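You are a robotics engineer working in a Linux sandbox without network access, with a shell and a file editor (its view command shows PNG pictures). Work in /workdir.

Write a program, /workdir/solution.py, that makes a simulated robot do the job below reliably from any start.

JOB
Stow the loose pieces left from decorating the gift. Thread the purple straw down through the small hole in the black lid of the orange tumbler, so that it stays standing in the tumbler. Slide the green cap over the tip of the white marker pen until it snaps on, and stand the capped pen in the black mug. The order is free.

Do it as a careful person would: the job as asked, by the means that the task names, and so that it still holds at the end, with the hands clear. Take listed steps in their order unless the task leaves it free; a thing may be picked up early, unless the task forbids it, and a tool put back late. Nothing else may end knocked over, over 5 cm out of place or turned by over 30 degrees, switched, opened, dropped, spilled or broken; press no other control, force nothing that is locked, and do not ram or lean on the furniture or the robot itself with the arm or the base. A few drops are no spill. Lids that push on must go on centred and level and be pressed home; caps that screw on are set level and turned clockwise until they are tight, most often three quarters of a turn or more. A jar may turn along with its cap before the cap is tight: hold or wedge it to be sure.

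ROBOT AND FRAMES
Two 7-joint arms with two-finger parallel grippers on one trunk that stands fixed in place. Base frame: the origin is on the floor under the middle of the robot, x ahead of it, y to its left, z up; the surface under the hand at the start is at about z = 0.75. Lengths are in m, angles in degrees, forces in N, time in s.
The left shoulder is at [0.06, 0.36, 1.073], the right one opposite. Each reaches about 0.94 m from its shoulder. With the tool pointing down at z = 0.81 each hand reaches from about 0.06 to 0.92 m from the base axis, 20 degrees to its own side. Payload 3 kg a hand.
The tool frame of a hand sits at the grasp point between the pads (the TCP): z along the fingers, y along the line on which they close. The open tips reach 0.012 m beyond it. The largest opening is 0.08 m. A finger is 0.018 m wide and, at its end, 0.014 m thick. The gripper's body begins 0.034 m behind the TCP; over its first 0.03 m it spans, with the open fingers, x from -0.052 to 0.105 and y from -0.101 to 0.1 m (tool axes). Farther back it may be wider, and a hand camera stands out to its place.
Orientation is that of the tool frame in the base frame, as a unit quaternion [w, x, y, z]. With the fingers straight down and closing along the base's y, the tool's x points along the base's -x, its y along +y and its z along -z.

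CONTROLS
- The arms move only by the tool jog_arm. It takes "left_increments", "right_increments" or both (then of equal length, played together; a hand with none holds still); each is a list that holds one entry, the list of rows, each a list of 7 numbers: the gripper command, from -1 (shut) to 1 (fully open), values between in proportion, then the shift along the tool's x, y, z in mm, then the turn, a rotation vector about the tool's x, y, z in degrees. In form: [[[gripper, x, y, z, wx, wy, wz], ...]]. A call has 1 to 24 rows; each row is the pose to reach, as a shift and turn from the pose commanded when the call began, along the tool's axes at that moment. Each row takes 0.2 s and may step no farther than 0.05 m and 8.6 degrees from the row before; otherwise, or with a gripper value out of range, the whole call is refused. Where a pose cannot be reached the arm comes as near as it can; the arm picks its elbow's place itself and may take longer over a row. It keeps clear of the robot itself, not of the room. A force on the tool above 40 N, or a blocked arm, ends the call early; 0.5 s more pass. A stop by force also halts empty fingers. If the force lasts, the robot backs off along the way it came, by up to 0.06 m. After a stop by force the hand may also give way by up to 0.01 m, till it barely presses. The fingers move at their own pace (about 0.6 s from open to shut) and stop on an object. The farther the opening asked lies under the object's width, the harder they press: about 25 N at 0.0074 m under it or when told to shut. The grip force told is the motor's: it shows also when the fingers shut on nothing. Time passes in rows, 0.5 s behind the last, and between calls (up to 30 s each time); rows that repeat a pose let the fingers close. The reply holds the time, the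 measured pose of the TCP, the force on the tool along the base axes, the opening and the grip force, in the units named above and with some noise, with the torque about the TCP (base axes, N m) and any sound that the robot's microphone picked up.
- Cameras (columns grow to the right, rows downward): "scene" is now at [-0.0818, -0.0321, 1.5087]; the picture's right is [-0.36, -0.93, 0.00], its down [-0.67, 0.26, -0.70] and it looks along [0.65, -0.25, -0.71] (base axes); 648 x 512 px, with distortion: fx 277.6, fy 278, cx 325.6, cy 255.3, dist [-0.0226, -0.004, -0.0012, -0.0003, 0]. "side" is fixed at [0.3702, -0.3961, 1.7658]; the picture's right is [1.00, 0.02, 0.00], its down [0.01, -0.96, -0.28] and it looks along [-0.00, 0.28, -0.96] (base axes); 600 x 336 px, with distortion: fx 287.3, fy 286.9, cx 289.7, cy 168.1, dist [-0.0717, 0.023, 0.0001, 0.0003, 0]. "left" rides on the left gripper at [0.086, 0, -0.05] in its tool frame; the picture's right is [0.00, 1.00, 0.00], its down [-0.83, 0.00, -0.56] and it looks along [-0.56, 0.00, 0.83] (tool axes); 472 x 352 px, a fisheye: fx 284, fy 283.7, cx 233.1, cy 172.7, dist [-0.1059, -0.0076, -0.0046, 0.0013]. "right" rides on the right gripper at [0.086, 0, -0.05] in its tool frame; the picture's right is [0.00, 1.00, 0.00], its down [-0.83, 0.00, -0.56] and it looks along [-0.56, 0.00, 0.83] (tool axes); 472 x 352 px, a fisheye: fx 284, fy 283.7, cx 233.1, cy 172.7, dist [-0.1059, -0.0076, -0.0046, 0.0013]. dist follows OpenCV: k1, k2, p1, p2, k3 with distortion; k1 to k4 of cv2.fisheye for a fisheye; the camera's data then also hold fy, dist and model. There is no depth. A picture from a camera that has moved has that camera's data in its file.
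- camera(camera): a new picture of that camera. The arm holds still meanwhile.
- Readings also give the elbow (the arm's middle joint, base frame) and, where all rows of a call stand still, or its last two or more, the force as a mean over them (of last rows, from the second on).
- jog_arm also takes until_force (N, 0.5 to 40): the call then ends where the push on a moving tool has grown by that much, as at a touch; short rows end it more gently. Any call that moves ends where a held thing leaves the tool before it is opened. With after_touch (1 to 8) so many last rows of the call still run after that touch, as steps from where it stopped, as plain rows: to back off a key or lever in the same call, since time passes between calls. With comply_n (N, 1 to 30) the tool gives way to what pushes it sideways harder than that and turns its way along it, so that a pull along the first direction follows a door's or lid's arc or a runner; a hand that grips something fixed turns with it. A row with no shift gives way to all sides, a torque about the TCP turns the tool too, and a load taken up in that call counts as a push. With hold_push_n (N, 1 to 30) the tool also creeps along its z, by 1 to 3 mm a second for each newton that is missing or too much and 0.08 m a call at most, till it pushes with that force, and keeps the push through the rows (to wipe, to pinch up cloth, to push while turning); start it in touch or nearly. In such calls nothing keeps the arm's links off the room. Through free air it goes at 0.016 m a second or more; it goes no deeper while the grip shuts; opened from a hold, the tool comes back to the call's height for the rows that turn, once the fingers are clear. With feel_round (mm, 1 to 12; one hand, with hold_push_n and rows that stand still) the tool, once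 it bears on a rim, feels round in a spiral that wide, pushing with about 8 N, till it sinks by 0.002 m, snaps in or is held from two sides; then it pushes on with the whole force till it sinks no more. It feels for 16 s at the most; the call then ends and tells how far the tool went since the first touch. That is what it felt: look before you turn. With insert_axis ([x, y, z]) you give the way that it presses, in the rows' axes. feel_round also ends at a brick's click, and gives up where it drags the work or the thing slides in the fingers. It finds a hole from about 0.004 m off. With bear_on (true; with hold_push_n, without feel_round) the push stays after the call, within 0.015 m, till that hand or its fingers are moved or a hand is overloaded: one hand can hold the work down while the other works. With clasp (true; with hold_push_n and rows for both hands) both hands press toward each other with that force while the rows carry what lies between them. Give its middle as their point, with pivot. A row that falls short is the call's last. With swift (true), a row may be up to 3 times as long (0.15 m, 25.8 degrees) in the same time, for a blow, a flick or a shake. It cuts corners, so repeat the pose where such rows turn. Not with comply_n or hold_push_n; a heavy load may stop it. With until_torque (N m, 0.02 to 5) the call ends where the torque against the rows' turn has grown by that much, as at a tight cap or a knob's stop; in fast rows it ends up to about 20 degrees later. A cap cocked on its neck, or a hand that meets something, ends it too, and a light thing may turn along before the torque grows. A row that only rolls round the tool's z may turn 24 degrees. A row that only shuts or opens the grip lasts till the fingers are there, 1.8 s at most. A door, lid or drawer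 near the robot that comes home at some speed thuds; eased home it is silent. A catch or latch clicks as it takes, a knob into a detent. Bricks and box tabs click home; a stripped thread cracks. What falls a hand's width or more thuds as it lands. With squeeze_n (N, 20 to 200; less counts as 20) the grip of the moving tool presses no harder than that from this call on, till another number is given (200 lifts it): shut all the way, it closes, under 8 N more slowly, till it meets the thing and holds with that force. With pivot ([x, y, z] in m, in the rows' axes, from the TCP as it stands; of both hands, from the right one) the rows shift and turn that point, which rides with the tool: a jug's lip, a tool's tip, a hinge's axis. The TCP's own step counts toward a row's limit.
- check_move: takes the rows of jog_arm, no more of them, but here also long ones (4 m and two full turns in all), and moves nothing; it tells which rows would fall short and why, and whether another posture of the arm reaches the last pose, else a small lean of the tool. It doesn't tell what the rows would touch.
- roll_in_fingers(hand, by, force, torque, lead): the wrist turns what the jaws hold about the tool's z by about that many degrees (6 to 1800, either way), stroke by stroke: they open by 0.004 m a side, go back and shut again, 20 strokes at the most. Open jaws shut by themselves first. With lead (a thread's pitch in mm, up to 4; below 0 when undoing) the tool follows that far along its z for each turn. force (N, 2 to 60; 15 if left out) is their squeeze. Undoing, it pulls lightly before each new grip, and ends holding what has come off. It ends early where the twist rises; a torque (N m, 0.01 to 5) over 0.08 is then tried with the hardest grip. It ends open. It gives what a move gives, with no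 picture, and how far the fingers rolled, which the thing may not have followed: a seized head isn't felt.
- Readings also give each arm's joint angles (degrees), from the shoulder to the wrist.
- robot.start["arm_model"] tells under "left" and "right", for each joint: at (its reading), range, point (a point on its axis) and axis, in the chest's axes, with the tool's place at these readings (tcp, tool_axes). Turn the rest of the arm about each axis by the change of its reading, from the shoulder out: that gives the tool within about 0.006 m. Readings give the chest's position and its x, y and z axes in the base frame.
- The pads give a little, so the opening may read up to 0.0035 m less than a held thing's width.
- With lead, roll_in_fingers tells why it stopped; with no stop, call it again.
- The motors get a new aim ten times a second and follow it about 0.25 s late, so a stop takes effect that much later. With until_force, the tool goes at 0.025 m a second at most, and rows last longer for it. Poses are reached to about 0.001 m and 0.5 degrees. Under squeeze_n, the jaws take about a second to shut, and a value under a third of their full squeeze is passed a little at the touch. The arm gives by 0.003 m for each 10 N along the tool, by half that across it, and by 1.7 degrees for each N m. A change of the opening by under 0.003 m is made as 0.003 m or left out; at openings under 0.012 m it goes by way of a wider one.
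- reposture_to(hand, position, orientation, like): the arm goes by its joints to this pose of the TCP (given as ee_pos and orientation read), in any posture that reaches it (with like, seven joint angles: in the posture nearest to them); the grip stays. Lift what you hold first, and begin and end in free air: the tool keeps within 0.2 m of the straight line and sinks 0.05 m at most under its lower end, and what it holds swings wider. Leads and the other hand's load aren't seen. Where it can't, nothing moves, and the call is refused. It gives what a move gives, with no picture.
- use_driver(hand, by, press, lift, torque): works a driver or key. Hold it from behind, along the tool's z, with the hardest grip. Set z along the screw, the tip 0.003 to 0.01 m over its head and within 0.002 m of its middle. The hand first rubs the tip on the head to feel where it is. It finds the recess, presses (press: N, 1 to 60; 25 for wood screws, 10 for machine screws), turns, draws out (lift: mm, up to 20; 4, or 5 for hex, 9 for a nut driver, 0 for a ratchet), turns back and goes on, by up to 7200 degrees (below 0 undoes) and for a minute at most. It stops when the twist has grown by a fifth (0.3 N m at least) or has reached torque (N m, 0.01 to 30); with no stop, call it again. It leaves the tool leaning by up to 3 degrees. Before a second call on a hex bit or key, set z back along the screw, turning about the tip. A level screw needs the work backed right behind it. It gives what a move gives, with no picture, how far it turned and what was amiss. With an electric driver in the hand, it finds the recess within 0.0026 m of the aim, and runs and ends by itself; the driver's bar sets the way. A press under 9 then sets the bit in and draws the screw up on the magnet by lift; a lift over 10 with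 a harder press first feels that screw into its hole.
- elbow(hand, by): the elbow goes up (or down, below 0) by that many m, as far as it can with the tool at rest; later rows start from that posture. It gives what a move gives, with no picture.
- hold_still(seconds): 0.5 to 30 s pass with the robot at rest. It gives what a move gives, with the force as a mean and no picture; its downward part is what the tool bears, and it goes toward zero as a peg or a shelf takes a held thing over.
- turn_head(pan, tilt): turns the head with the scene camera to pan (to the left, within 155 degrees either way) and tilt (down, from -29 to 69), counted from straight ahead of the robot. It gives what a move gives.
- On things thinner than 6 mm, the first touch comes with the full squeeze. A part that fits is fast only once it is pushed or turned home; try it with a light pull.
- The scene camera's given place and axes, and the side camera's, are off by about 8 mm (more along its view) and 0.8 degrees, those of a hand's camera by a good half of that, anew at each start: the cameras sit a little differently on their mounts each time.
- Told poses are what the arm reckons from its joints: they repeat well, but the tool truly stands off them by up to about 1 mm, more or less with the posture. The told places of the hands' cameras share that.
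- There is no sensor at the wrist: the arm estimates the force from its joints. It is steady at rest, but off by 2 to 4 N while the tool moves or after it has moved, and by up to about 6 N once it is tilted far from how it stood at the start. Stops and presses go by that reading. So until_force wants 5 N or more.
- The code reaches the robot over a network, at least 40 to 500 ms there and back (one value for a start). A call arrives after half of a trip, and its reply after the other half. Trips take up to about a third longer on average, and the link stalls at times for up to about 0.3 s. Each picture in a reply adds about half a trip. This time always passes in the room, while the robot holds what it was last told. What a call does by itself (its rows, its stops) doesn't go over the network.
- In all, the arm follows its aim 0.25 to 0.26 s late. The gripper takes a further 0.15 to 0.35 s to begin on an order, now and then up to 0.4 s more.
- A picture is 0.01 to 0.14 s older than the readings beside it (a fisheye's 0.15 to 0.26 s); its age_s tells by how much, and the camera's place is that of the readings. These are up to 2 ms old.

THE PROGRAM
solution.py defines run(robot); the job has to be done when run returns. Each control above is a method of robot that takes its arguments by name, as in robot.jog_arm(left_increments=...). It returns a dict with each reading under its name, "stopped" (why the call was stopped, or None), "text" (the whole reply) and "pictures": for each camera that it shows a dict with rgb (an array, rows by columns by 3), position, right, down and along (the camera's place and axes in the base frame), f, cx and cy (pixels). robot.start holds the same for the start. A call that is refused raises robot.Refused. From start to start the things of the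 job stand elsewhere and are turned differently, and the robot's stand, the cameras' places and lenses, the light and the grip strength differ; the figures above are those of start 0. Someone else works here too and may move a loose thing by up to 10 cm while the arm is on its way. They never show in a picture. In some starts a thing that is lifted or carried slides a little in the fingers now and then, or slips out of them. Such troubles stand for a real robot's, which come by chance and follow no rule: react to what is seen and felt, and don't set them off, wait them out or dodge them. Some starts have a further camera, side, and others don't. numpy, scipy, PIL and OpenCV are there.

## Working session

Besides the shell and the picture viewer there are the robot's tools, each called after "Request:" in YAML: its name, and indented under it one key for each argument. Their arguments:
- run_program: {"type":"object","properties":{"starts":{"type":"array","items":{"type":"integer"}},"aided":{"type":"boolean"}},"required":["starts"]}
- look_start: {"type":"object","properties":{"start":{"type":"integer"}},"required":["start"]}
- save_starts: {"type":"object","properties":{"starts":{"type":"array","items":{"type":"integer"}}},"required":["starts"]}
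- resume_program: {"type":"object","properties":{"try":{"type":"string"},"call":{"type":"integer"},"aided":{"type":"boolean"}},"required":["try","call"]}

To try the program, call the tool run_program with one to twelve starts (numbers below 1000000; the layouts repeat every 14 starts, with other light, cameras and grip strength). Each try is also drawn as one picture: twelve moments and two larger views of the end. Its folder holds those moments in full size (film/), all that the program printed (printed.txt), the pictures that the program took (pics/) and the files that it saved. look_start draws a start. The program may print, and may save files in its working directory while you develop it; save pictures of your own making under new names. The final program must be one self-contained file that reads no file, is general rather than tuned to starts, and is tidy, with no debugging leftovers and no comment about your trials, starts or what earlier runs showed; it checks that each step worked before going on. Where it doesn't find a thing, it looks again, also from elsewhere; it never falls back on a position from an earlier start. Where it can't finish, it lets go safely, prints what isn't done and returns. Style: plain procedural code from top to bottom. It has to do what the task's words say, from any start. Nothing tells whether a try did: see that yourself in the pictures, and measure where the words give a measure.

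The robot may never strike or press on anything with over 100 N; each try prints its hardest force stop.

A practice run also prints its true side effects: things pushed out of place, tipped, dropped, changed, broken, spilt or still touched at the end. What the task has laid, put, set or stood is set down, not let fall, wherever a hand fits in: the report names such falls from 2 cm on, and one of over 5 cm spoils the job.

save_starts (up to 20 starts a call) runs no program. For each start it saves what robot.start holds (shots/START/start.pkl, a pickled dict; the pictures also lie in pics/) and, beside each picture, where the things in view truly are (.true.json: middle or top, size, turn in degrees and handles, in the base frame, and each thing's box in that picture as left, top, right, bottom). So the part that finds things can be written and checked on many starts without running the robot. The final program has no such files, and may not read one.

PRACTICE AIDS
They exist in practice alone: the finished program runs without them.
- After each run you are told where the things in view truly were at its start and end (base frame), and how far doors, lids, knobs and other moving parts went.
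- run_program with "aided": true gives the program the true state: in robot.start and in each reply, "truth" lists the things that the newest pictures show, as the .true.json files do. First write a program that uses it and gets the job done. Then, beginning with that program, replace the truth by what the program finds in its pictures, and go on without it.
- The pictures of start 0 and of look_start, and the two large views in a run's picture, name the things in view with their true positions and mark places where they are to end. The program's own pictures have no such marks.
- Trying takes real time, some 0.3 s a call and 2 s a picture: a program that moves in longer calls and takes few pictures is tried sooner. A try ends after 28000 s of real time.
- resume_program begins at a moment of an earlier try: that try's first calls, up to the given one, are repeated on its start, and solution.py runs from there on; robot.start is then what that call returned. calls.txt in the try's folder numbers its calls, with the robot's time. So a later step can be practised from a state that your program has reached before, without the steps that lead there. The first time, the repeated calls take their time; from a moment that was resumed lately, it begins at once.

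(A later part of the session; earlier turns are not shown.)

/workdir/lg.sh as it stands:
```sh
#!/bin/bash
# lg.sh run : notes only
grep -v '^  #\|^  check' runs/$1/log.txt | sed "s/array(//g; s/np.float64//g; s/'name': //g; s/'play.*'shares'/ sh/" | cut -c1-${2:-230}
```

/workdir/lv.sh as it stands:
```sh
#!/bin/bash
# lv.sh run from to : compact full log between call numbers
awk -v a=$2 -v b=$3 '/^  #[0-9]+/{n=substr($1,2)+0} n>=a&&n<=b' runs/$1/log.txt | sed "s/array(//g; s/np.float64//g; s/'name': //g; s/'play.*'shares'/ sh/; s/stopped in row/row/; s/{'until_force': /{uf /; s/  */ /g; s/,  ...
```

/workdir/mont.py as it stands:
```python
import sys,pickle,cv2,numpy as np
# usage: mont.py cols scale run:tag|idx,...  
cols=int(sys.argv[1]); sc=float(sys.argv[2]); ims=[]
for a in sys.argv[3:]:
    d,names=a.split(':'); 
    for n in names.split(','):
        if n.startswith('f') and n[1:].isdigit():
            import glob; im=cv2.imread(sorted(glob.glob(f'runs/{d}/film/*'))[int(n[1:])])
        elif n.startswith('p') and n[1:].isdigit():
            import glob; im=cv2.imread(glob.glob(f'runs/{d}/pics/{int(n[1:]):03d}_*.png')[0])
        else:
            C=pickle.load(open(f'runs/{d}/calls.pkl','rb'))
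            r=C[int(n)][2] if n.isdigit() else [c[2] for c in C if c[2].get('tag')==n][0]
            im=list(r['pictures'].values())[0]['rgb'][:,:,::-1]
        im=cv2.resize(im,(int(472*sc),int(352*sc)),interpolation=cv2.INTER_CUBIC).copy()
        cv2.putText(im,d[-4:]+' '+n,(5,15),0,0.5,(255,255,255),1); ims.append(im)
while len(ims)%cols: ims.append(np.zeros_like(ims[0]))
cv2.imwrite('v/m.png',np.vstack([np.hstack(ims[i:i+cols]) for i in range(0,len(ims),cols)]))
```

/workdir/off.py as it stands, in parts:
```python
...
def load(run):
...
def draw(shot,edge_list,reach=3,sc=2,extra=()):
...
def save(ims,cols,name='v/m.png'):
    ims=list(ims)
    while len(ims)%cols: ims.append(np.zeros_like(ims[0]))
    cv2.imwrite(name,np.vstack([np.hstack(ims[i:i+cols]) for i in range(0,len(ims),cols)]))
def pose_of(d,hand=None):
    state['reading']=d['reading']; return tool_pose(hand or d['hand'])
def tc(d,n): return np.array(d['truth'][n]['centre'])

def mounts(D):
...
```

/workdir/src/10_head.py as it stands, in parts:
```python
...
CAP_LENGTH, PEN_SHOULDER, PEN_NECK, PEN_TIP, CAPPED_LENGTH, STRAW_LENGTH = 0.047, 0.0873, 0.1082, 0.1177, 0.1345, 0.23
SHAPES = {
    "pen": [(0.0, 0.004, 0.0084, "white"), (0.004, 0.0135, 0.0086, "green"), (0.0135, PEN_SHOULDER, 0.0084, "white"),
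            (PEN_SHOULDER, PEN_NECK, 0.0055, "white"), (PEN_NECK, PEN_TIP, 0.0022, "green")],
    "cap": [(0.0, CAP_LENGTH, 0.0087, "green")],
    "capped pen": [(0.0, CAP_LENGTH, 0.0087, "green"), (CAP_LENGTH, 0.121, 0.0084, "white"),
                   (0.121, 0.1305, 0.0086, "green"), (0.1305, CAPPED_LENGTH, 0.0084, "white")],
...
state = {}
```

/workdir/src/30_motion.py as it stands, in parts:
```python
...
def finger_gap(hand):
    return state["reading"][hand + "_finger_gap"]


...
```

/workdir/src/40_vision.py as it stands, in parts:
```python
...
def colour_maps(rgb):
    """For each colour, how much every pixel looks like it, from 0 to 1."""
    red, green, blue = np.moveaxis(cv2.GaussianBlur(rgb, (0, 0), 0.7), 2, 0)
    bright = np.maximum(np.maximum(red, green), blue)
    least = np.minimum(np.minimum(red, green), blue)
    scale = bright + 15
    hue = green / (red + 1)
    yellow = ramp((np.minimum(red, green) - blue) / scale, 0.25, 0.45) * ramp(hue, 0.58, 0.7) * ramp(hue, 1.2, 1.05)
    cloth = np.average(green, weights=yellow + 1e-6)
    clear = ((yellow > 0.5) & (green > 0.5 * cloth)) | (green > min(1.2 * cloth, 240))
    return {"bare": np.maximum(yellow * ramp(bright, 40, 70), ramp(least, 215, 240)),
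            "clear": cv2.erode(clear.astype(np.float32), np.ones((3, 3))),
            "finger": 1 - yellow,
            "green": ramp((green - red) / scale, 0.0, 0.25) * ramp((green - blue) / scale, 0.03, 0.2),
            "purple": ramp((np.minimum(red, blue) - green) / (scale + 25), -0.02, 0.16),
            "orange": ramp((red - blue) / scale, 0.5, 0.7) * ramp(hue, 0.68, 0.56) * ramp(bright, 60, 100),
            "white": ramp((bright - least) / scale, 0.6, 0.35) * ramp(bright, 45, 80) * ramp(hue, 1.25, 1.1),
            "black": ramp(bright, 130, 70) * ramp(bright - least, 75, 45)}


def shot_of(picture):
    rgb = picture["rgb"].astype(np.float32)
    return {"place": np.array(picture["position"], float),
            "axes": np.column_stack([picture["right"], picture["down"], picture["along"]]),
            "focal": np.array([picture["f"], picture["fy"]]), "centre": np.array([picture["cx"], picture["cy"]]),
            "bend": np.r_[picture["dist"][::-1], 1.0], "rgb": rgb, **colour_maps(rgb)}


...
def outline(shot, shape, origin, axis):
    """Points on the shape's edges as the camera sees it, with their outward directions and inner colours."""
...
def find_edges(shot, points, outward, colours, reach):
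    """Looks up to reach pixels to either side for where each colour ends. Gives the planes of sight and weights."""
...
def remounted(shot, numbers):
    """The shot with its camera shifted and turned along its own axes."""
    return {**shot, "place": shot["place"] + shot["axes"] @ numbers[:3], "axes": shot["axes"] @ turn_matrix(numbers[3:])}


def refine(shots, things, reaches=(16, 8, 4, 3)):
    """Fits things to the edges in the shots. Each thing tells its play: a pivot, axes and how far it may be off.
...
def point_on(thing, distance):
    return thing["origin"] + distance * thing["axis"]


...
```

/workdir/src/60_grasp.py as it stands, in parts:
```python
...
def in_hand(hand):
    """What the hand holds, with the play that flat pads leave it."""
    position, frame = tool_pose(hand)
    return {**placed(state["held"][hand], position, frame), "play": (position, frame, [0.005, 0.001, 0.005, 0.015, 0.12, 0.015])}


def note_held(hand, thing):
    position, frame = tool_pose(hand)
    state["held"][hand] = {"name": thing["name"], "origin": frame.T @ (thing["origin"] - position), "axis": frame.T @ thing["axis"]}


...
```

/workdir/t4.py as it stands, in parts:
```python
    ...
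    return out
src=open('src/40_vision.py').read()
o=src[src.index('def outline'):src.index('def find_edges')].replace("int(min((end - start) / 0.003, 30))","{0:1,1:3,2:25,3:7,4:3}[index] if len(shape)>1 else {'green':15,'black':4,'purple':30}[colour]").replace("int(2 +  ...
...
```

```bash
cd /workdir && python3 - <<'E'
import pickle,numpy as np
for run in ('010_start2','010_start7'):
  C=pickle.load(open(f'runs/{run}/calls.pkl','rb'))
  for i,(n,kw,r) in enumerate(C):
    if n=='check_move' and 'fall short' in r['text']:
        print(run,i,r['text'][:420]); 
        if run[-1]=='2': print(np.round(list(kw.values())[0][0]))
for h in ('left','right'): print([j['range'] for j in C[0][2]['arm_model'][h]['joints']] if 'joints' in C[0][2]['arm_model'][h] else C[0][2]['arm_model'][h])
print({k:v for k,v in C[1][2].items() if 'allow' in k})
E
./lg.sh 010_start7 200 | grep -n "straw\|Setback"
```

```text
010_start2 23 right hand would fall short: row 7, 8, 9, 10 (row 7: joint 7 at its end (1 is at the shoulder); short by 0.001 m and 58.0 degrees; another posture of the arm reaches the last pose)
[[   1.   -1.   -4.    1.    1.   -3.  -29.]
 [   1.   -1.   -8.    2.    3.   -5.  -58.]
 [   1.   -2.  -12.    2.    6.   -7.  -87.]
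 [   1.   -3.  -16.    3.   11.   -7. -116.]
 [   1.   -4.  -20.    4.   18.   -6. -144.]
 [   1.   -4.  -24.    5.   26.   -1. -172.]
 [   1.   -5.  -27.    5.  -27.   -6.  155.]
 [   1.   -6.  -31.    6.  -25.  -12.  126.]
 [   1.   -6.  -33.    6.  -24.  -16.  111.]
 [   1.  -99.  -33.  214.  -24.  -16.  111.]]
010_start7 70 left hand would fall short: row 4, 5, 6 (row 4: the arm would meet the other arm; short by 0.042 m and 1.0 degrees; no clear posture reaches the last pose from here; it does with the tool turned by [15.0, -4.0, 0.0] degrees about the base axes)
010_start7 71 left hand would fall short: row 4, 5, 6 (row 4: the arm would meet the other arm; short by 0.027 m and 1.0 degrees; another posture of the arm reaches the last pose)
010_start7 72 left hand would fall short: row 6, 7, 8 (row 6: the arm would meet the other arm; short by 0.071 m and 19.0 degrees; another posture of the arm reaches the last pose)
010_start7 73 left hand would fall short: row 4, 5, 6 (row 4: the arm would meet the other arm; short by 0.012 m and 0.0 degrees; another posture of the arm reaches the last pose)
010_start7 74 left hand would fall short: row 4, 5, 6 (row 4: the arm would meet the other arm; short by 0.042 m and 0.0 degrees; no clear posture reaches the last pose from here; it does with the tool turned by [-15.0, -1.0, 0.0] degrees about the base axes)
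010_start7 75 left hand would fall short: row 4, 5, 6 (row 4: the arm would meet the other arm; short by 0.042 m and 2.0 degrees; no clear posture reaches the last pose from here; it does with the tool turned by [13.0, -8.0, 0.0] degrees about the base axes)
010_start7 76 left hand would fall short: row 6, 7, 8 (row 6: the arm would meet the other arm; short by 0.05 m and 13.0 degrees; another posture of the arm reaches the last pose)
010_start7 77 left hand would fall short: row 5, 6 (row 5: the arm would meet the other arm; short by 0.106 m and 2.0 degrees; another posture of the arm reaches the last pose)
010_start7 78 left hand would fall short: row 4, 5, 6 (row 4: the arm would meet the other arm; short by 0.027 m and 1.0 degrees; another posture of the arm reaches the last pose)
010_start7 79 left hand would fall short: row 4, 5, 6 (row 4: the arm would meet the other arm; short by 0.027 m and 0.0 degrees; another posture of the arm reaches the last pose)
010_start7 80 left hand would fall short: row 4, 5, 6 (row 4: the arm would meet the other arm; short by 0.012 m and 1.0 degrees; another posture of the arm reaches the last pose)
010_start7 81 left hand would fall short: row 7, 8, 9 (row 7: the arm would meet the other arm; short by 0.099 m and 329.0 degrees; another posture of the arm reaches the last pose)
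010_start7 82 left hand would fall short: row 4, 5, 6 (row 4: the arm would meet the other arm; short by 0.012 m and 0.0 degrees; another posture of the arm reaches the last pose)
010_start7 83 left hand would fall short: row 5, 6, 7, 8 (row 5: the arm would meet the other arm; short by 0.006 m and 2.0 degrees; another posture of the arm reaches the last pose)
010_start7 84 left hand would fall short: row 5, 6 (row 5: the arm would meet the other arm; short by 0.106 m and 4.0 degrees; another posture of the arm reaches the last pose)
010_start7 85 left hand would fall short: row 5, 6 (row 5: the arm would meet the other arm; short by 0.106 m and 0.0 degrees; no clear posture reaches the last pose from here; it does with the tool turned by [-15.0, -1.0, 0.0] degrees about the base axes)
010_start7 86 left hand would fall short: row 6, 7, 8 (row 6: the arm would meet the other arm; short by 0.105 m and 26.0 degrees; another posture of the arm reaches the last pose)
010_start7 87 left hand would fall short: row 7, 8, 9 (row 7: the arm would meet the other arm; short by 0.078 m and 260.0 degrees; another posture of the arm reaches the last pose)
010_start7 88 left hand would fall short: row 4, 5, 6 (row 4: the arm would meet the other arm; short by 0.053 m and 1.0 degrees; no clear posture reaches the last pose from here; it does with the tool turned by [8.0, -13.0, 0.0] degrees about the base axes)
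010_start7 89 left hand would fall short: row 4, 5, 6 (row 4: the arm would meet the other arm; short by 0.053 m and 0.0 degrees; no clear posture reaches the last pose from here; it does with the tool turned by [11.0, -10.0, 0.0] degrees about the base axes)
010_start7 90 left hand would fall short: row 5, 6, 7, 8 (row 5: the arm would meet the other arm; short by 0.021 m and 5.0 degrees; another posture of the arm reaches the last pose)
010_start7 91 left hand would fall short: row 6, 7, 8 (row 6: the arm would meet the other arm; short by 0.086 m and 23.0 degrees; another posture of the arm reaches the last pose)
010_start7 92 left hand would fall short: row 4, 5, 6 (row 4: the arm would meet the other arm; short by 0.053 m and 3.0 degrees; no clear posture reaches the last pose from here; it does with the tool turned by [4.0, -14.0, 0.0] degrees about the base axes)
010_start7 93 left hand would fall short: row 6, 7, 8, 9 (row 6: the arm would meet the other arm; short by 0.017 m and 5.0 degrees; another posture of the arm reaches the last pose)
010_start7 94 left hand would fall short: row 5, 6, 7, 8 (row 5: the arm would meet the other arm; short by 0.035 m and 8.0 degrees; no clear posture reaches the last pose from here; it does with the tool turned by [11.0, -10.0, 0.0] degrees about the base axes)
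010_start7 95 left hand would fall short: row 5, 6, 7, 8 (row 5: the arm would meet the other arm; short by 0.047 m and 11.0 degrees; no clear posture reaches the last pose from here; it does with the tool turned by [11.0, -10.0, 0.0] degrees about the base axes)
010_start7 96 left hand would fall short: row 6, 7, 8 (row 6: the arm would meet the other arm; short by 0.1 m and 26.0 degrees; no clear posture reaches the last pose from here; it does with the tool turned by [15.0, -4.0, 0.0] degrees about the base axes)
010_start7 97 left hand would fall short: row 4, 5, 6 (row 4: the arm would meet the other arm; short by 0.063 m and 1.0 degrees; no clear posture reaches the last pose from here; it does with the tool turned by [-29.0, 7.0, 0.0] degrees about the base axes)
010_start7 98 left hand would fall short: row 4, 5, 6 (row 4: the arm would meet the other arm; short by 0.063 m and 0.0 degrees; no clear posture reaches the last pose from here; it does with the tool turned by [-30.0, -1.0, 0.0] degrees about the base axes)
010_start7 99 left hand would fall short: row 5, 6, 7, 8 (row 5: the arm would meet the other arm; short by 0.057 m and 13.0 degrees; no clear posture reaches the last pose from here; it does with the tool turned by [1.0, -30.0, 0.0] degrees about the base axes)
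{'at': [9.45, 3.55, 5.09, 124.95, -0.42, 51.51, 14.79], 'range': [[-164.0, 164.0], [-99.0, 99.0], [-164.0, 164.0], [6.0, 174.0], [-164.0, 164.0], [-33.0, 179.0], [-209.0, 119.0]], 'point': [[0.06, 0.36, 0.0], [0.06, 0.36, 0.0], [0.0793, 0.3568, 0.3154], [0.159, 0.3361, 0.3103], [0.4994, 0.2469, 0.1359], [0.4994, 0.2469, 0.1359], [0.5845, 0.2244, 0.029]], 'axis': [[0.0, 0.0, -1.0], [0.1642, 0.9864, 0.0], [-0.061, 0.0102, -0.9981], [0.2509, 0.968, -0.0055], [-0.7569, 0.1997, 0.6223], [0.2553, 0.9669, 0.0002], [-0.0001, -0.0002, 1.0]], 'slides': [False, False, False, False, False, False, False], 'tcp': [0.5845, 0.2245, -0.071], 'tool_axes': [[-1.0, 0.0, -0.0001], [0.0, 1.0, 0.0002], [0.0001, 0.0002, -1.0]]}
{'at': [12.76, 2.18, 4.94, 129.0, -0.26, 48.73, 17.97], 'range': [[-164.0, 164.0], [-99.0, 99.0], [-164.0, 164.0], [6.0, 174.0], [-164.0, 164.0], [-33.0, 179.0], [-209.0, 119.0]], 'point': [[0.06, -0.36, 0.0], [0.06, -0.36, 0.0], [0.0717, -0.3573, 0.3158], [0.1503, -0.3323, 0.3126], [0.4772, -0.2273, 0.122], [0.4772, -0.2273, 0.122], [0.5611, -0.2003, 0.0151]], 'axis': [[0.0, 0.0, 1.0], [-0.2208, 0.9753, 0.0], [0.0371, 0.0084, 0.9993], [-0.3039, 0.9527, 0.0033], [0.7165, 0.2308, -0.6583], [-0.3068, 0.9518, -0.0001], [0.0016, 0.0004, -1.0]], 'slides': [False, False, False, False, False, False, False], 'tcp': [0.5613, -0.2002, -0.0849], 'tool_axes': [[-1.0, 0.0019, -0.0016], [0.0019, 1.0, 0.0004], [0.0016, 0.0004, -1.0]]}
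{"left joints allow a turn about the tool's z of": [260.0, -130.0]}
20:Setback: no hand can get at the straw
21:grasp straw right 1 2 [ 0.4195 -0.3269  0.762 ] -14.062662106062602 0.0 [31.  0.]
23:straw [ 0.4    -0.04    0.9554] [-0.0013 -0.0567  0.9984] [0.6389 0.6389] lid [ 0.3997 -0.0504  0.9272] [0.8152 0.9173] 0.8930629550779972
24:straw [ 0.3995 -0.0505  0.9352] [-0.0015 -0.0001  1.    ] [0.75 0.75] lid [ 0.3999 -0.0505  0.9272] [0.9444 0.8078] 0.9444444444444444
```

```bash
cd /workdir && ./lg.sh 010_start4 200; ls runs/010_start4/film
```

```text
grasp cap left 12 24 [0.3655 0.2593 0.788 ] 180.0 0.8045827623312704 [22.2 21.1 16.5  2.3 12.5 17.  23.6 21.8 19.   1.3  1.1  1.   0.8  1.   1.1  1.3 11.9 16.6 23.8 22.6 20.3  2.7 11.5 15. ]
closer [0.0004 0.0005 0.    ] [0.9051]
grasp pen right 10 21 [0.3448 0.2053 0.7626] 90.83054700459921 1.0 [ 4.6  3.4  4.4  2.8  1.6  2.6 14.3 17.7 19.9  2.2  1.   2.   2.5  1.3  2.3  3.5  2.3  3.3  5.2  4.   8. ]
closer [ 0.005   0.0022 -0.0003] [0.9289]
held left {'cap', 'origin': [ 0.0015, -0.0004, -0.0097]), 'axis': [-0.068 , -0.0059,  0.9977])} [0.8478 0.    ]
held right {'pen', 'origin': [-0.0365, -0.0003,  0.0016]), 'axis': [1.    , 0.006 , 0.0039])} [0.6361 0.465 ]
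room 0.020245762424151298
held left {'cap', 'origin': [-0.001 , -0.0008,  0.0027]), 'axis': [-0.1562, -0.0068,  0.9877])} [0.587  0.0435]
held right {'pen', 'origin': [-0.0364, -0.0005,  0.0017]), 'axis': [ 1.    ,  0.0061, -0.    ])} [0.4467 0.4865]
mouth ((0.10958663595931577), (0.0066737067710393285))
held left {'cap', 'origin': [-0.0047, -0.0007,  0.0036]), 'axis': [-0.2096,  0.0015,  0.9778])} [0.4779 0.0435]
held right {'pen', 'origin': [-0.036 , -0.0005,  0.0013]), 'axis': [1.    , 0.0045, 0.0015])} [0.431  0.4787]
mouth ((0.10928693360401467), (0.006576231352675621))
held left {'cap', 'origin': [ 0.0004, -0.0011, -0.0019]), 'axis': [-0.1826, -0.003 ,  0.9832])} [0.8261 0.    ]
held right {'pen', 'origin': [-0.0361, -0.0005,  0.0018]), 'axis': [1.    , 0.0047, 0.0007])} [0.3879 0.4823]
mouth ((0.11786828610108345), (0.0053684750065706105))
held left {'cap', 'origin': [ 0.0008, -0.0011, -0.0008]), 'axis': [-0.2017, -0.0054,  0.9794])} [0.7757 0.0217]
held right {'pen', 'origin': [-0.0359, -0.0005,  0.0013]), 'axis': [1.    , 0.0058, 0.0037])} [0.3958 0.4629]
mouth ((0.10933020004847642), (0.001356755111037539))
pushed ((0.10938979013009209), (0.0006286085883493386))
held left {'cap', 'origin': [-0.0019, -0.001 ,  0.0006]), 'axis': [-0.1835, -0.0103,  0.983 ])} [0.6304 0.0217]
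held right {'pen', 'origin': [-0.0357, -0.0006,  0.0017]), 'axis': [1.    , 0.0056, 0.0025])} [0.3989 0.462 ]
mouth ((0.10926950751050443), (0.001072580942968789))
pushed ((0.10742034778143855), (0.0004447145929168723))
held left {'cap', 'origin': [-0.0044, -0.0008,  0.0019]), 'axis': [-0.1529, -0.0112,  0.9882])} [0.5829 0.0152]
held right {'pen', 'origin': [-0.0358, -0.0007,  0.0013]), 'axis': [1.    , 0.0036, 0.0046])} [0.3918 0.4719]
mouth ((0.10944460245183055), (0.0010206639062092001))
pushed ((0.10597433761771337), (0.0002539419479518285))
held left {'cap', 'origin': [-0.0068, -0.0009,  0.0029]), 'axis': [-0.1206, -0.0135,  0.9926])} [0.413  0.0435]
held right {'pen', 'origin': [-0.0356, -0.0007,  0.0015]), 'axis': [1.    , 0.0048, 0.0025])} [0.3966 0.4715]
mouth ((0.1092456101529924), (0.000899949711705781))
pushed ((0.10443598313182063), (0.00030449651340342597))
held left {'cap', 'origin': [-0.0087, -0.001 ,  0.0034]), 'axis': [-0.0895, -0.0155,  0.9959])} [0.3478 0.0435]
Setback: the cap can't be made out in the fingers
held left {'cap', 'origin': [-0.0039, -0.0012,  0.0043]), 'axis': [ 0.0182, -0.0116,  0.9998])} [0.8261 0.    ]
held right {'pen', 'origin': [-0.041 , -0.0005,  0.002 ]), 'axis': [ 1.    ,  0.0038, -0.0012])} [0.5402 0.4535]
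room 0.029454024631217657
held left {'cap', 'origin': [-0.0045, -0.0013,  0.0173]), 'axis': [-0.1115, -0.0067,  0.9937])} [0.5652 0.0435]
held right {'pen', 'origin': [-0.041 , -0.0008,  0.0019]), 'axis': [ 1.    ,  0.0068, -0.0014])} [0.5185 0.4203]
mouth ((0.1101481427839169), (0.006631505882876514))
held left {'cap', 'origin': [-0.0014, -0.0014,  0.0041]), 'axis': [-0.0241, -0.0036,  0.9997])} [0.9565 0.    ]
held right {'pen', 'origin': [-0.0409, -0.0006,  0.0023]), 'axis': [ 1.    ,  0.005 , -0.0066])} [0.4224 0.4481]
mouth ((0.12531392164372993), (0.00565625138001723))
held left {'cap', 'origin': [-0.0009, -0.0015,  0.0025]), 'axis': [-0.0194, -0.0034,  0.9998])} [0.8913 0.2636]
held right {'pen', 'origin': [-0.0406, -0.0004,  0.0016]), 'axis': [1.    , 0.0038, 0.0028])} [0.3707 0.3937]
mouth ((0.11252616806722125), (0.00045577516197130416))
pushed ((0.10737442775742155), (0.0013758638034806537))
held left {'cap', 'origin': [-0.0004, -0.0014,  0.0026]), 'axis': [-0.0344, -0.0057,  0.9994])} [0.9336 0.2689]
held right {'pen', 'origin': [-0.0403, -0.0004,  0.002 ]), 'axis': [ 1.    ,  0.004 , -0.0052])} [0.3966 0.3937]
mouth ((0.11090501006556606), (0.0014362201135087254))
pushed ((0.08837302839828211), (0.0002662843149187341))
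mug {'mug', 'origin': [0.5031, 0.2848, 0.8451]), 'axis': [-0., -0.,  1.]), 'play': ([0.504 , 0.286 , 0.8445]), [[1., 0., 0.],
       [0., 1., 0.],
       [0., 0., 1.]]), [0.008, 0.008, 0.0005, 0.001, 0.001, 0.08]), 'shares': [0.7147]), 'rating': (0.5599874087833778)} {'capped pen', 'origin': [0.0005, 0.    , 0.0015]), 'axis': [-0.018 , -0.0018, 
tail [0.5034 0.2847 0.759 ] stopped in row 23 (left hand): the force on the tool changed by as much as was asked; the commanded pose now lies on the row's line, as far along as the tool got
in mug [np.float32(1.0), np.float32(0.9986589)]
grasp straw right 81 2 [ 0.3919 -0.2383  0.762 ] -151.2186247781338 6.275555835097072 [31.  0.]
closer [ 0.0014 -0.0017  0.    ] [0.8056]
lay {'straw', 'origin': [-0.1144,  0.    ,  0.0083]), 'axis': [ 1.    , -0.    ,  0.0019])} [ 0.49  -0.25   0.762] -149.99999999999997 3.5647682382258843
grasp straw right 0 2 [ 0.4062 -0.2947  0.7619] -150.23555419004154 0.6967398862635504 [0.7 3.1]
closer [0.005  0.0002 0.    ] [0.9167]
straw [0.3985 0.0122 0.9542] [ 0.0025 -0.0671  0.9977] [0.625 0.625] lid [ 0.3996 -0.0004  0.9268] [0.9415 0.9094] 0.9123637524428061
straw [ 0.3993 -0.0001  0.9354] [0.0021 0.0026 1.    ] [0.7222 0.7222] lid [ 0.3996 -0.0004  0.9268] [0.9722 0.9583] 0.9281524436341392
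tip [-0.0002 -0.0001  0.0038]
passes -0.00016815976587428855 [-0.0003 -0.0001 -0.0001] [0.7222] [0.9722]
passes 0.0006581106254658754 [-0.0002 -0.0002 -0.0001] [0.5833] [0.9377]
bottom [0.3997 0.     0.7543] 0.7465853252687622
in tumbler [np.float32(0.7478274), np.float32(0.7449791)]
00_0s.png
01_19s.png
02_46s.png
03_66s.png
04_90s.png
05_110s.png
06_141s.png
07_174s.png
08_218s.png
09_258s.png
10_324s.png
11_377s.png
```

```bash
cd /workdir && cat > t13.py <<'E'
exec(open('off.py').read())
import sys
D=load(sys.argv[1])
for k,d in D.items():
    if not int(sys.argv[2])<=k<=int(sys.argv[3]): continue
    out=[]
    for h,n in (('left','marker cap'),('right','marker pen')):
        p,f=pose_of(d,h); t=d['truth'][n]; c=np.array(t['centre'])
        out.append(f"{h} {np.round(1000*f.T@(c-p),1)} tilt {t['tilt']} gap {finger_gap(h)}")
    print(k,d['hand'],out)
E
python3 t13.py 010_start4 30 100; ./lv.sh 010_start4 34 46 170; python3 mont.py 3 1 010_start4:f8,f9,f10
```

```text
35 left ['left [-2.1  0.8 15.1] tilt 45 gap 0.0174', 'right [21.4 -0.   2.9] tilt 45 gap 0.0151']
36 right ['left [-2.1  0.8 15.1] tilt 45 gap 0.0174', 'right [21.4 -0.   2.9] tilt 45 gap 0.0151']
39 left ['left [-1.8  0.6 15.1] tilt 45 gap 0.0174', 'right [21.3  0.1  2.8] tilt 45 gap 0.0151']
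40 right ['left [-1.8  0.6 15.1] tilt 45 gap 0.0174', 'right [21.3  0.1  2.8] tilt 45 gap 0.0151']
43 left ['left [-1.9  0.1 14.7] tilt 45 gap 0.0174', 'right [21.4  0.1  2.8] tilt 45 gap 0.0151']
44 right ['left [-1.9  0.1 14.7] tilt 45 gap 0.0174', 'right [21.4  0.1  2.8] tilt 45 gap 0.0151']
46 left ['left [-1.7  0.1 14.9] tilt 46 gap 0.0174', 'right [21.4 -0.   2.7] tilt 45 gap 0.0151']
47 right ['left [-1.7  0.1 14.9] tilt 46 gap 0.0174', 'right [21.4 -0.   2.7] tilt 45 gap 0.0151']
49 left ['left [-1.4  0.2 14.7] tilt 46 gap 0.0174', 'right [21.4  0.2  2.7] tilt 45 gap 0.0151']
50 right ['left [-1.4  0.2 14.7] tilt 46 gap 0.0174', 'right [21.4  0.2  2.7] tilt 45 gap 0.0151']
54 left ['left [-1.   0.1 14.2] tilt 46 gap 0.0174', 'right [21.1 -0.3  3. ] tilt 45 gap 0.0151']
55 right ['left [-1.   0.1 14.2] tilt 46 gap 0.0174', 'right [21.1 -0.3  3. ] tilt 45 gap 0.0151']
59 left ['left [-1.3  0.3 14.6] tilt 46 gap 0.0174', 'right [21.8 -0.1  3.1] tilt 45 gap 0.0151']
60 right ['left [-1.3  0.3 14.6] tilt 46 gap 0.0174', 'right [21.8 -0.1  3.1] tilt 45 gap 0.0151']
64 left ['left [-1.2  0.1 14.8] tilt 45 gap 0.0174', 'right [21.3 -0.3  3.3] tilt 45 gap 0.0151']
65 right ['left [-1.2  0.1 14.8] tilt 45 gap 0.0174', 'right [21.3 -0.3  3.3] tilt 45 gap 0.0151']
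72 left ['left [-1.1  0.1 14.4] tilt 45 gap 0.0174', 'right [21.7  0.1  3.4] tilt 45 gap 0.0151']
73 right ['left [-1.2  0.8 15.1] tilt 45 gap 0.0174', 'right [21.7  0.1  3.4] tilt 45 gap 0.0151']
80 left ['left [-1.8 -0.2 26.5] tilt 17 gap 0.017', 'right [20.6  0.7  3.1] tilt 90 gap 0.015']
82 right ['left [-1.9 -0.6 26.3] tilt 17 gap 0.017', 'right [20.5 -0.3  3.3] tilt 72 gap 0.015']
87 left ['left [-1.7 -0.6 26.9] tilt 45 gap 0.0167', 'right [16.6  0.1  3.6] tilt 45 gap 0.015']
88 right ['left [-1.7 -0.6 26.9] tilt 45 gap 0.0167', 'right [16.6  0.1  3.6] tilt 45 gap 0.015']
91 left ['left [-1.7  0.5 26.6] tilt 44 gap 0.0167', 'right [16.6  0.   3.6] tilt 45 gap 0.015']
92 right ['left [-1.7  0.5 26.6] tilt 44 gap 0.0167', 'right [16.6  0.   3.6] tilt 45 gap 0.015']
95 left ['left [-1.3  0.1 26.3] tilt 44 gap 0.0167', 'right [16.7  0.   3.7] tilt 45 gap 0.015']
96 right ['left [-1.3  0.1 26.3] tilt 44 gap 0.0167', 'right [16.7  0.   3.7] tilt 45 gap 0.015']
98 left ['left [-1.5 -0.2 27. ] tilt 44 gap 0.0167', 'right [16.7  0.   3.7] tilt 45 gap 0.015']
99 right ['left [-1.5 -0.2 27. ] tilt 44 gap 0.0167', 'right [16.7  0.   3.7] tilt 45 gap 0.015']
 #34 camera right idx 36 [('traw',[0.398,-0.238,0.754],29.0,0),(' pen',[0.39,0.217,0.963],-87.0,45),(' cap',[0.392,0.325,1.074],-90.0,45)]
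held left {'cap','origin': [ 0.0015,-0.0004,-0.0097]),'axis': [-0.068 ,-0.0059,0.9977])} [0.8478 0. ]
held right {'pen','origin': [-0.0365,-0.0003,0.0016]),'axis': [1. ,0.006 ,0.0039])} [0.6361 0.465 ]
room 0.020245762424151298
 #35 77.2 l 5 [0.3918,0.3002,1.0454] F [-2.5,3.0,0.9] gap 0.0174 [ 5 -30 -15 156 38 71 -28] 
 #36 79.2 l 5 [0.3924,0.2883,1.0352] F [-2.3,3.3,1.3] gap 0.0174 [ 6 -29 -14 157 40 68 -28] {uf 8} 
 #37 camera left idx 39 [('traw',[0.398,-0.238,0.754],29.0,0),(' pen',[0.39,0.217,0.963],-87.0,45),(' cap',[0.393,0.278,1.024],-90.0,45)]
 #38 camera right idx 40 [('traw',[0.398,-0.238,0.754],29.0,0),(' pen',[0.39,0.217,0.963],-87.0,45),(' cap',[0.393,0.278,1.024],-90.0,45)]
held left {'cap','origin': [-0.001 ,-0.0008,0.0027]),'axis': [-0.1562,-0.0068,0.9877])} [0.587 0.0435]
held right {'pen','origin': [-0.0364,-0.0005,0.0017]),'axis': [ 1. ,0.0061,-0. ])} [0.4467 0.4865]
mouth ((0.10958663595931577),(0.0066737067710393285))
 #39 84.0 l 4 [0.3894,0.2972,1.0429] F [-1.6,2.3,0.5] gap 0.0174 [ 6 -26 -16 153 36 75 -28] {uf 8} 
 #40 85.8 l 4 [0.3906,0.2893,1.0366] F [-2.6,2.9,1.3] gap 0.0174 [ 7 -26 -15 154 38 74 -28] {uf 8} 
 #41 camera left idx 43 [('traw',[0.398,-0.238,0.754],29.0,0),(' pen',[0.39,0.217,0.963],-87.0,45),(' cap',[0.39,0.279,1.026],-90.0,45)]
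 #42 camera right idx 44 [('traw',[0.398,-0.238,0.754],29.0,0),(' pen',[0.39,0.217,0.963],-87.0,45),(' cap',[0.39,0.279,1.026],-90.0,45)]
held left {'cap','origin': [-0.0047,-0.0007,0.0036]),'axis': [-0.2096,0.0015,0.9778])} [0.4779 0.0435]
held right {'pen','origin': [-0.036 ,-0.0005,0.0013]),'axis': [1. ,0.0045,0.0015])} [0.431 0.4787]
mouth ((0.10928693360401467),(0.006576231352675621))
 #43 89.5 l 3 [0.3866,0.2915,1.0376] F [-3.0,3.0,-0.1] gap 0.0174 [ 7 -25 -16 152 36 77 -28] {uf 8} 
 #44 camera left idx 46 [('traw',[0.398,-0.238,0.754],29.0,0),(' pen',[0.39,0.217,0.963],-87.0,45),(' cap',[0.385,0.281,1.027],-90.0,46)]
 #45 camera right idx 47 [('traw',[0.398,-0.238,0.754],29.0,0),(' pen',[0.39,0.217,0.963],-87.0,45),(' cap',[0.385,0.281,1.027],-90.0,46)]
held left {'cap','origin': [ 0.0004,-0.0011,-0.0019]),'axis': [-0.1826,-0.003 ,0.9832])} [0.8261 0. ]
held right {'pen','origin': [-0.0361,-0.0005,0.0018]),'axis': [1. ,0.0047,0.0007])} [0.3879 0.4823]
mouth ((0.11786828610108345),(0.0053684750065706105))
 #46 93.0 l 3 [0.3914,0.2863,1.0325] F [-2.5,3.0,0.7] gap 0.0174 [ 7 -24 -15 153 38 74 -29] {uf 8} 
```

View /workdir/v/m.png

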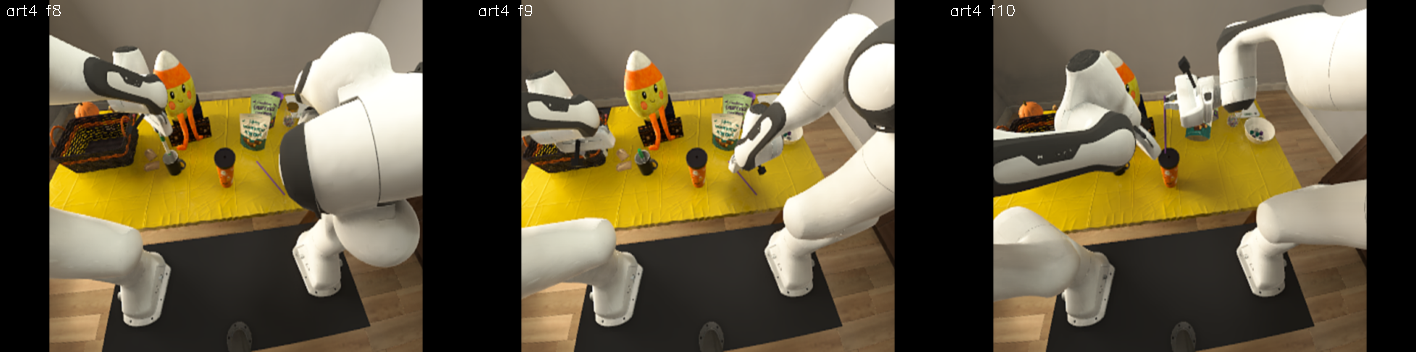

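```bash
cd /workdir && python3 mont.py 2 1.5 010_start4:39,40,95,96
```

```text
(no output)
```

View /workdir/v/m.png

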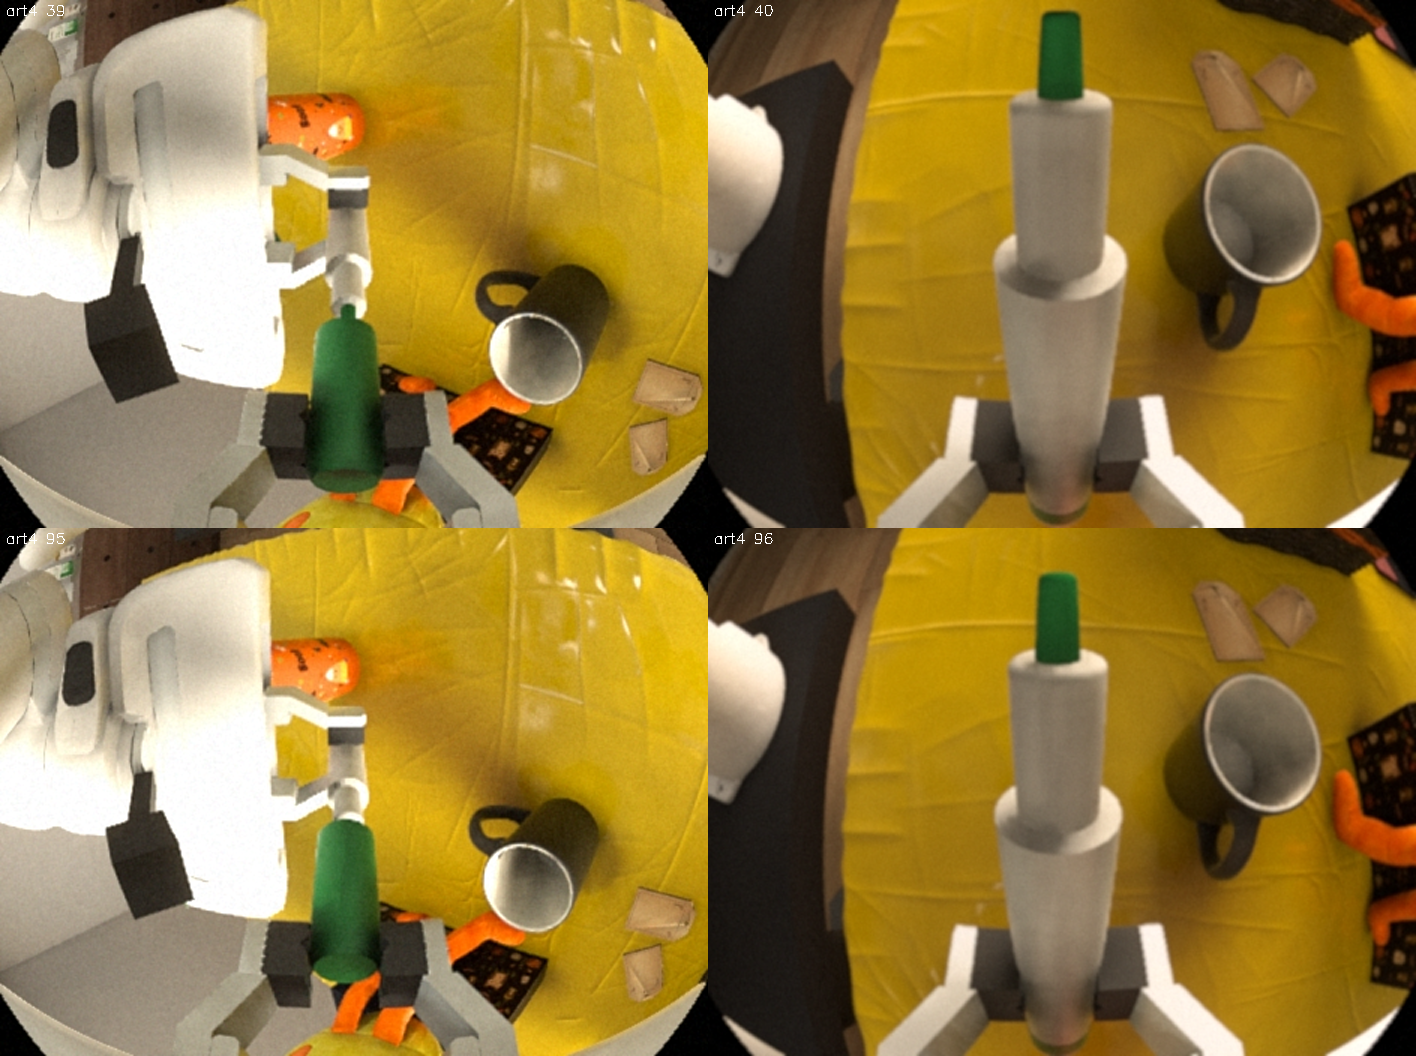

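```bash
cd /workdir && cat > t14.py <<'E'
exec(open('off.py').read())
ims=[]
for run in ('009_start3','010_start0','010_start1','010_start4','010_start6','010_start7','010_start9'):
    D=load(run); M=mounts(D); ks=list(D)
    k=[a for a,b in zip(ks,ks[1:]) if b==a+1 and D[a]['hand']=='left' and D[b]['hand']=='right'][0]
    d=D[k]; sh=remounted(shot_of(d['pic']),M['left']); p,f=pose_of(d)
    c=f.T@(tc(d,'marker cap')-p)
    state['held']={'left':{'name':'cap','origin':np.array([0,0,-0.0088]),'axis':np.array([0,0,1.])}}
    th=in_hand('left'); e=outline(sh,SHAPES['cap'],th['origin'],th['axis'])
    planes,w=find_edges(sh,*e,4); err=np.sum((e[0]-sh['place'])@sh['axes']*planes,1)
    n=15
    print(run,np.round(c*1000,1),d['truth']['marker cap']['tilt']); print('   side',np.round(-(err[:n]+err[n:2*n])/2,1)[::2],np.round(np.minimum(w[:n],w[n:2*n]),1)[::2],'ends',np.round(-err[30:].reshape(2,-1).mean(1),1),np.round(w[30:].reshape(2,-1).mean(1),1))
    r,=refine([sh],[th],(24,12,6,3)); note_held('left',r); h=state['held']['left']; print('   fit',h['origin']*1000,point_on(h,CAP_LENGTH)*1000,r['shares'])
    ims.append(draw(sh,[e],4,4)[720:1400,730:1130])
save(ims,4)
E
python3 t14.py
```

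```text
009_start3 [-1.8  0.9 14. ] 45
   side [ 1.4  2.4  2.3  2.1 -0.1  0.2  0.5  0.3] [1. 1. 1. 1. 1. 1. 1. 1.] ends [ 1.2 -2. ] [1. 1.]
   fit [  1.8063  -0.5609 -10.0687] [-0.6172 -0.6043 36.8688] [0.8261]
010_start0 [-1.3 -0.4 29.6] 45
   side [-3.6 -3.7 -1.1 -0.5  0.4 -0.3 -0.1  0.2] [0. 0. 1. 1. 1. 1. 1. 1.] ends [-3.9 -1.7] [0.  0.4]
   fit [ 3.1286 -0.5122  3.9879] [-0.5093 -0.8666 50.8455] [0.8696]
010_start1 [-0.7  0.2 13.9] 45
   side [ 0.3  1.8  1.8 -0.2  0.   0.7 -0.   0.5] [1. 1. 1. 1. 1. 1. 1. 1.] ends [ 0.8 -1.9] [0.9 1. ]
   fit [  2.8521  -0.5871 -10.3788] [-0.3845 -0.7959 36.5092] [0.9394]
010_start4 [-2.1  0.8 15.1] 45
   side [ 2.2  2.2  2.1  0.4  0.2 -0.  -0.   0.3] [1. 1. 1. 1. 1. 1. 1. 1.] ends [ 0.8 -2. ] [1. 1.]
   fit [ 3.1547 -0.327  -9.8604] [-0.7547 -0.6282 36.9758] [0.8696]
010_start6 [-2.1 -0.6 13.7] 45
   side [ 0.7  1.1  0.3 -0.3  0.6 -0.2  0.1  0.4] [1. 1. 1. 1. 1. 1. 1. 1.] ends [ 3.4 -3.7] [1. 1.]
   fit [  1.5318  -0.5303 -10.6893] [-1.0996 -0.8161 36.2361] [0.8615]
010_start7 [ 0.2  0.5 14.4] 45
   side [ 1.5  1.4  2.5  2.3 -0.1  0.4  0.9 -0.5] [1. 1. 1. 1. 1. 1. 1. 1.] ends [ 1.1 -1.5] [1. 1.]
   fit [  3.0555  -0.2527 -10.5369] [ 0.1752 -0.3898 36.3745] [0.8261]
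010_start9 [-2.1  0.1 16.1] 45
   side [0.1 0.7 0.8 0.1 0.  0.4 0.3 0.4] [1. 1. 1. 1. 1. 1. 1. 1.] ends [-3.3  0.5] [0.9 1. ]
   fit [ 1.0686 -0.9977 -7.5155] [-0.8472 -1.0692 39.4454] [0.913]
```

View /workdir/v/m.png

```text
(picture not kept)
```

```bash
cd /workdir && python3 - <<'E'
def sub(p,a,b):
    s=open(p).read(); assert s.count(a)==1,(p,a,s.count(a)); open(p,'w').write(s.replace(a,b))
sub('src/40_vision.py','''    cloth = np.average(green, weights=yellow + 1e-6)
    clear = ((yellow > 0.5) & (green > 0.5 * cloth)) | (green > min(1.2 * cloth, 240))
''','''    lit = green > 0.5 * np.average(green, weights=yellow + 1e-6)
''')
sub('src/40_vision.py','''            "clear": cv2.erode(clear.astype(np.float32), np.ones((3, 3))),
''','''            "clear": cv2.dilate(cv2.erode(np.float32(lit & (yellow > 0.5)), np.ones((11, 11))), np.ones((9, 9))),
''')
E
cat > t15.py <<'E'
exec(open('off.py').read())
ims=[]
for run in ('010_start4','010_start0','010_start7','010_start9'):
    D=load(run); M=mounts(D); ks=list(D)
    far=[k for k in ks if D[k]['hand']=='right' and D[k]['reading']['right_ee_pos'][1]<-.15 and D[k]['reading']['right_ee_pos'][2]>.98]
    for k in (ks[2],ks[3],far[-1]):
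        d=D[k]; sh=remounted(shot_of(d['pic']),M[d['hand']]); b=sh['clear']
        im=sh['rgb'][:,:,::-1].copy(); im[(b<.5)]=im[(b<.5)]*.5+[120,0,0]
        ims.append(im.astype('uint8'))
save(ims,3)
E
python3 t15.py
```

```text
(no output)
```

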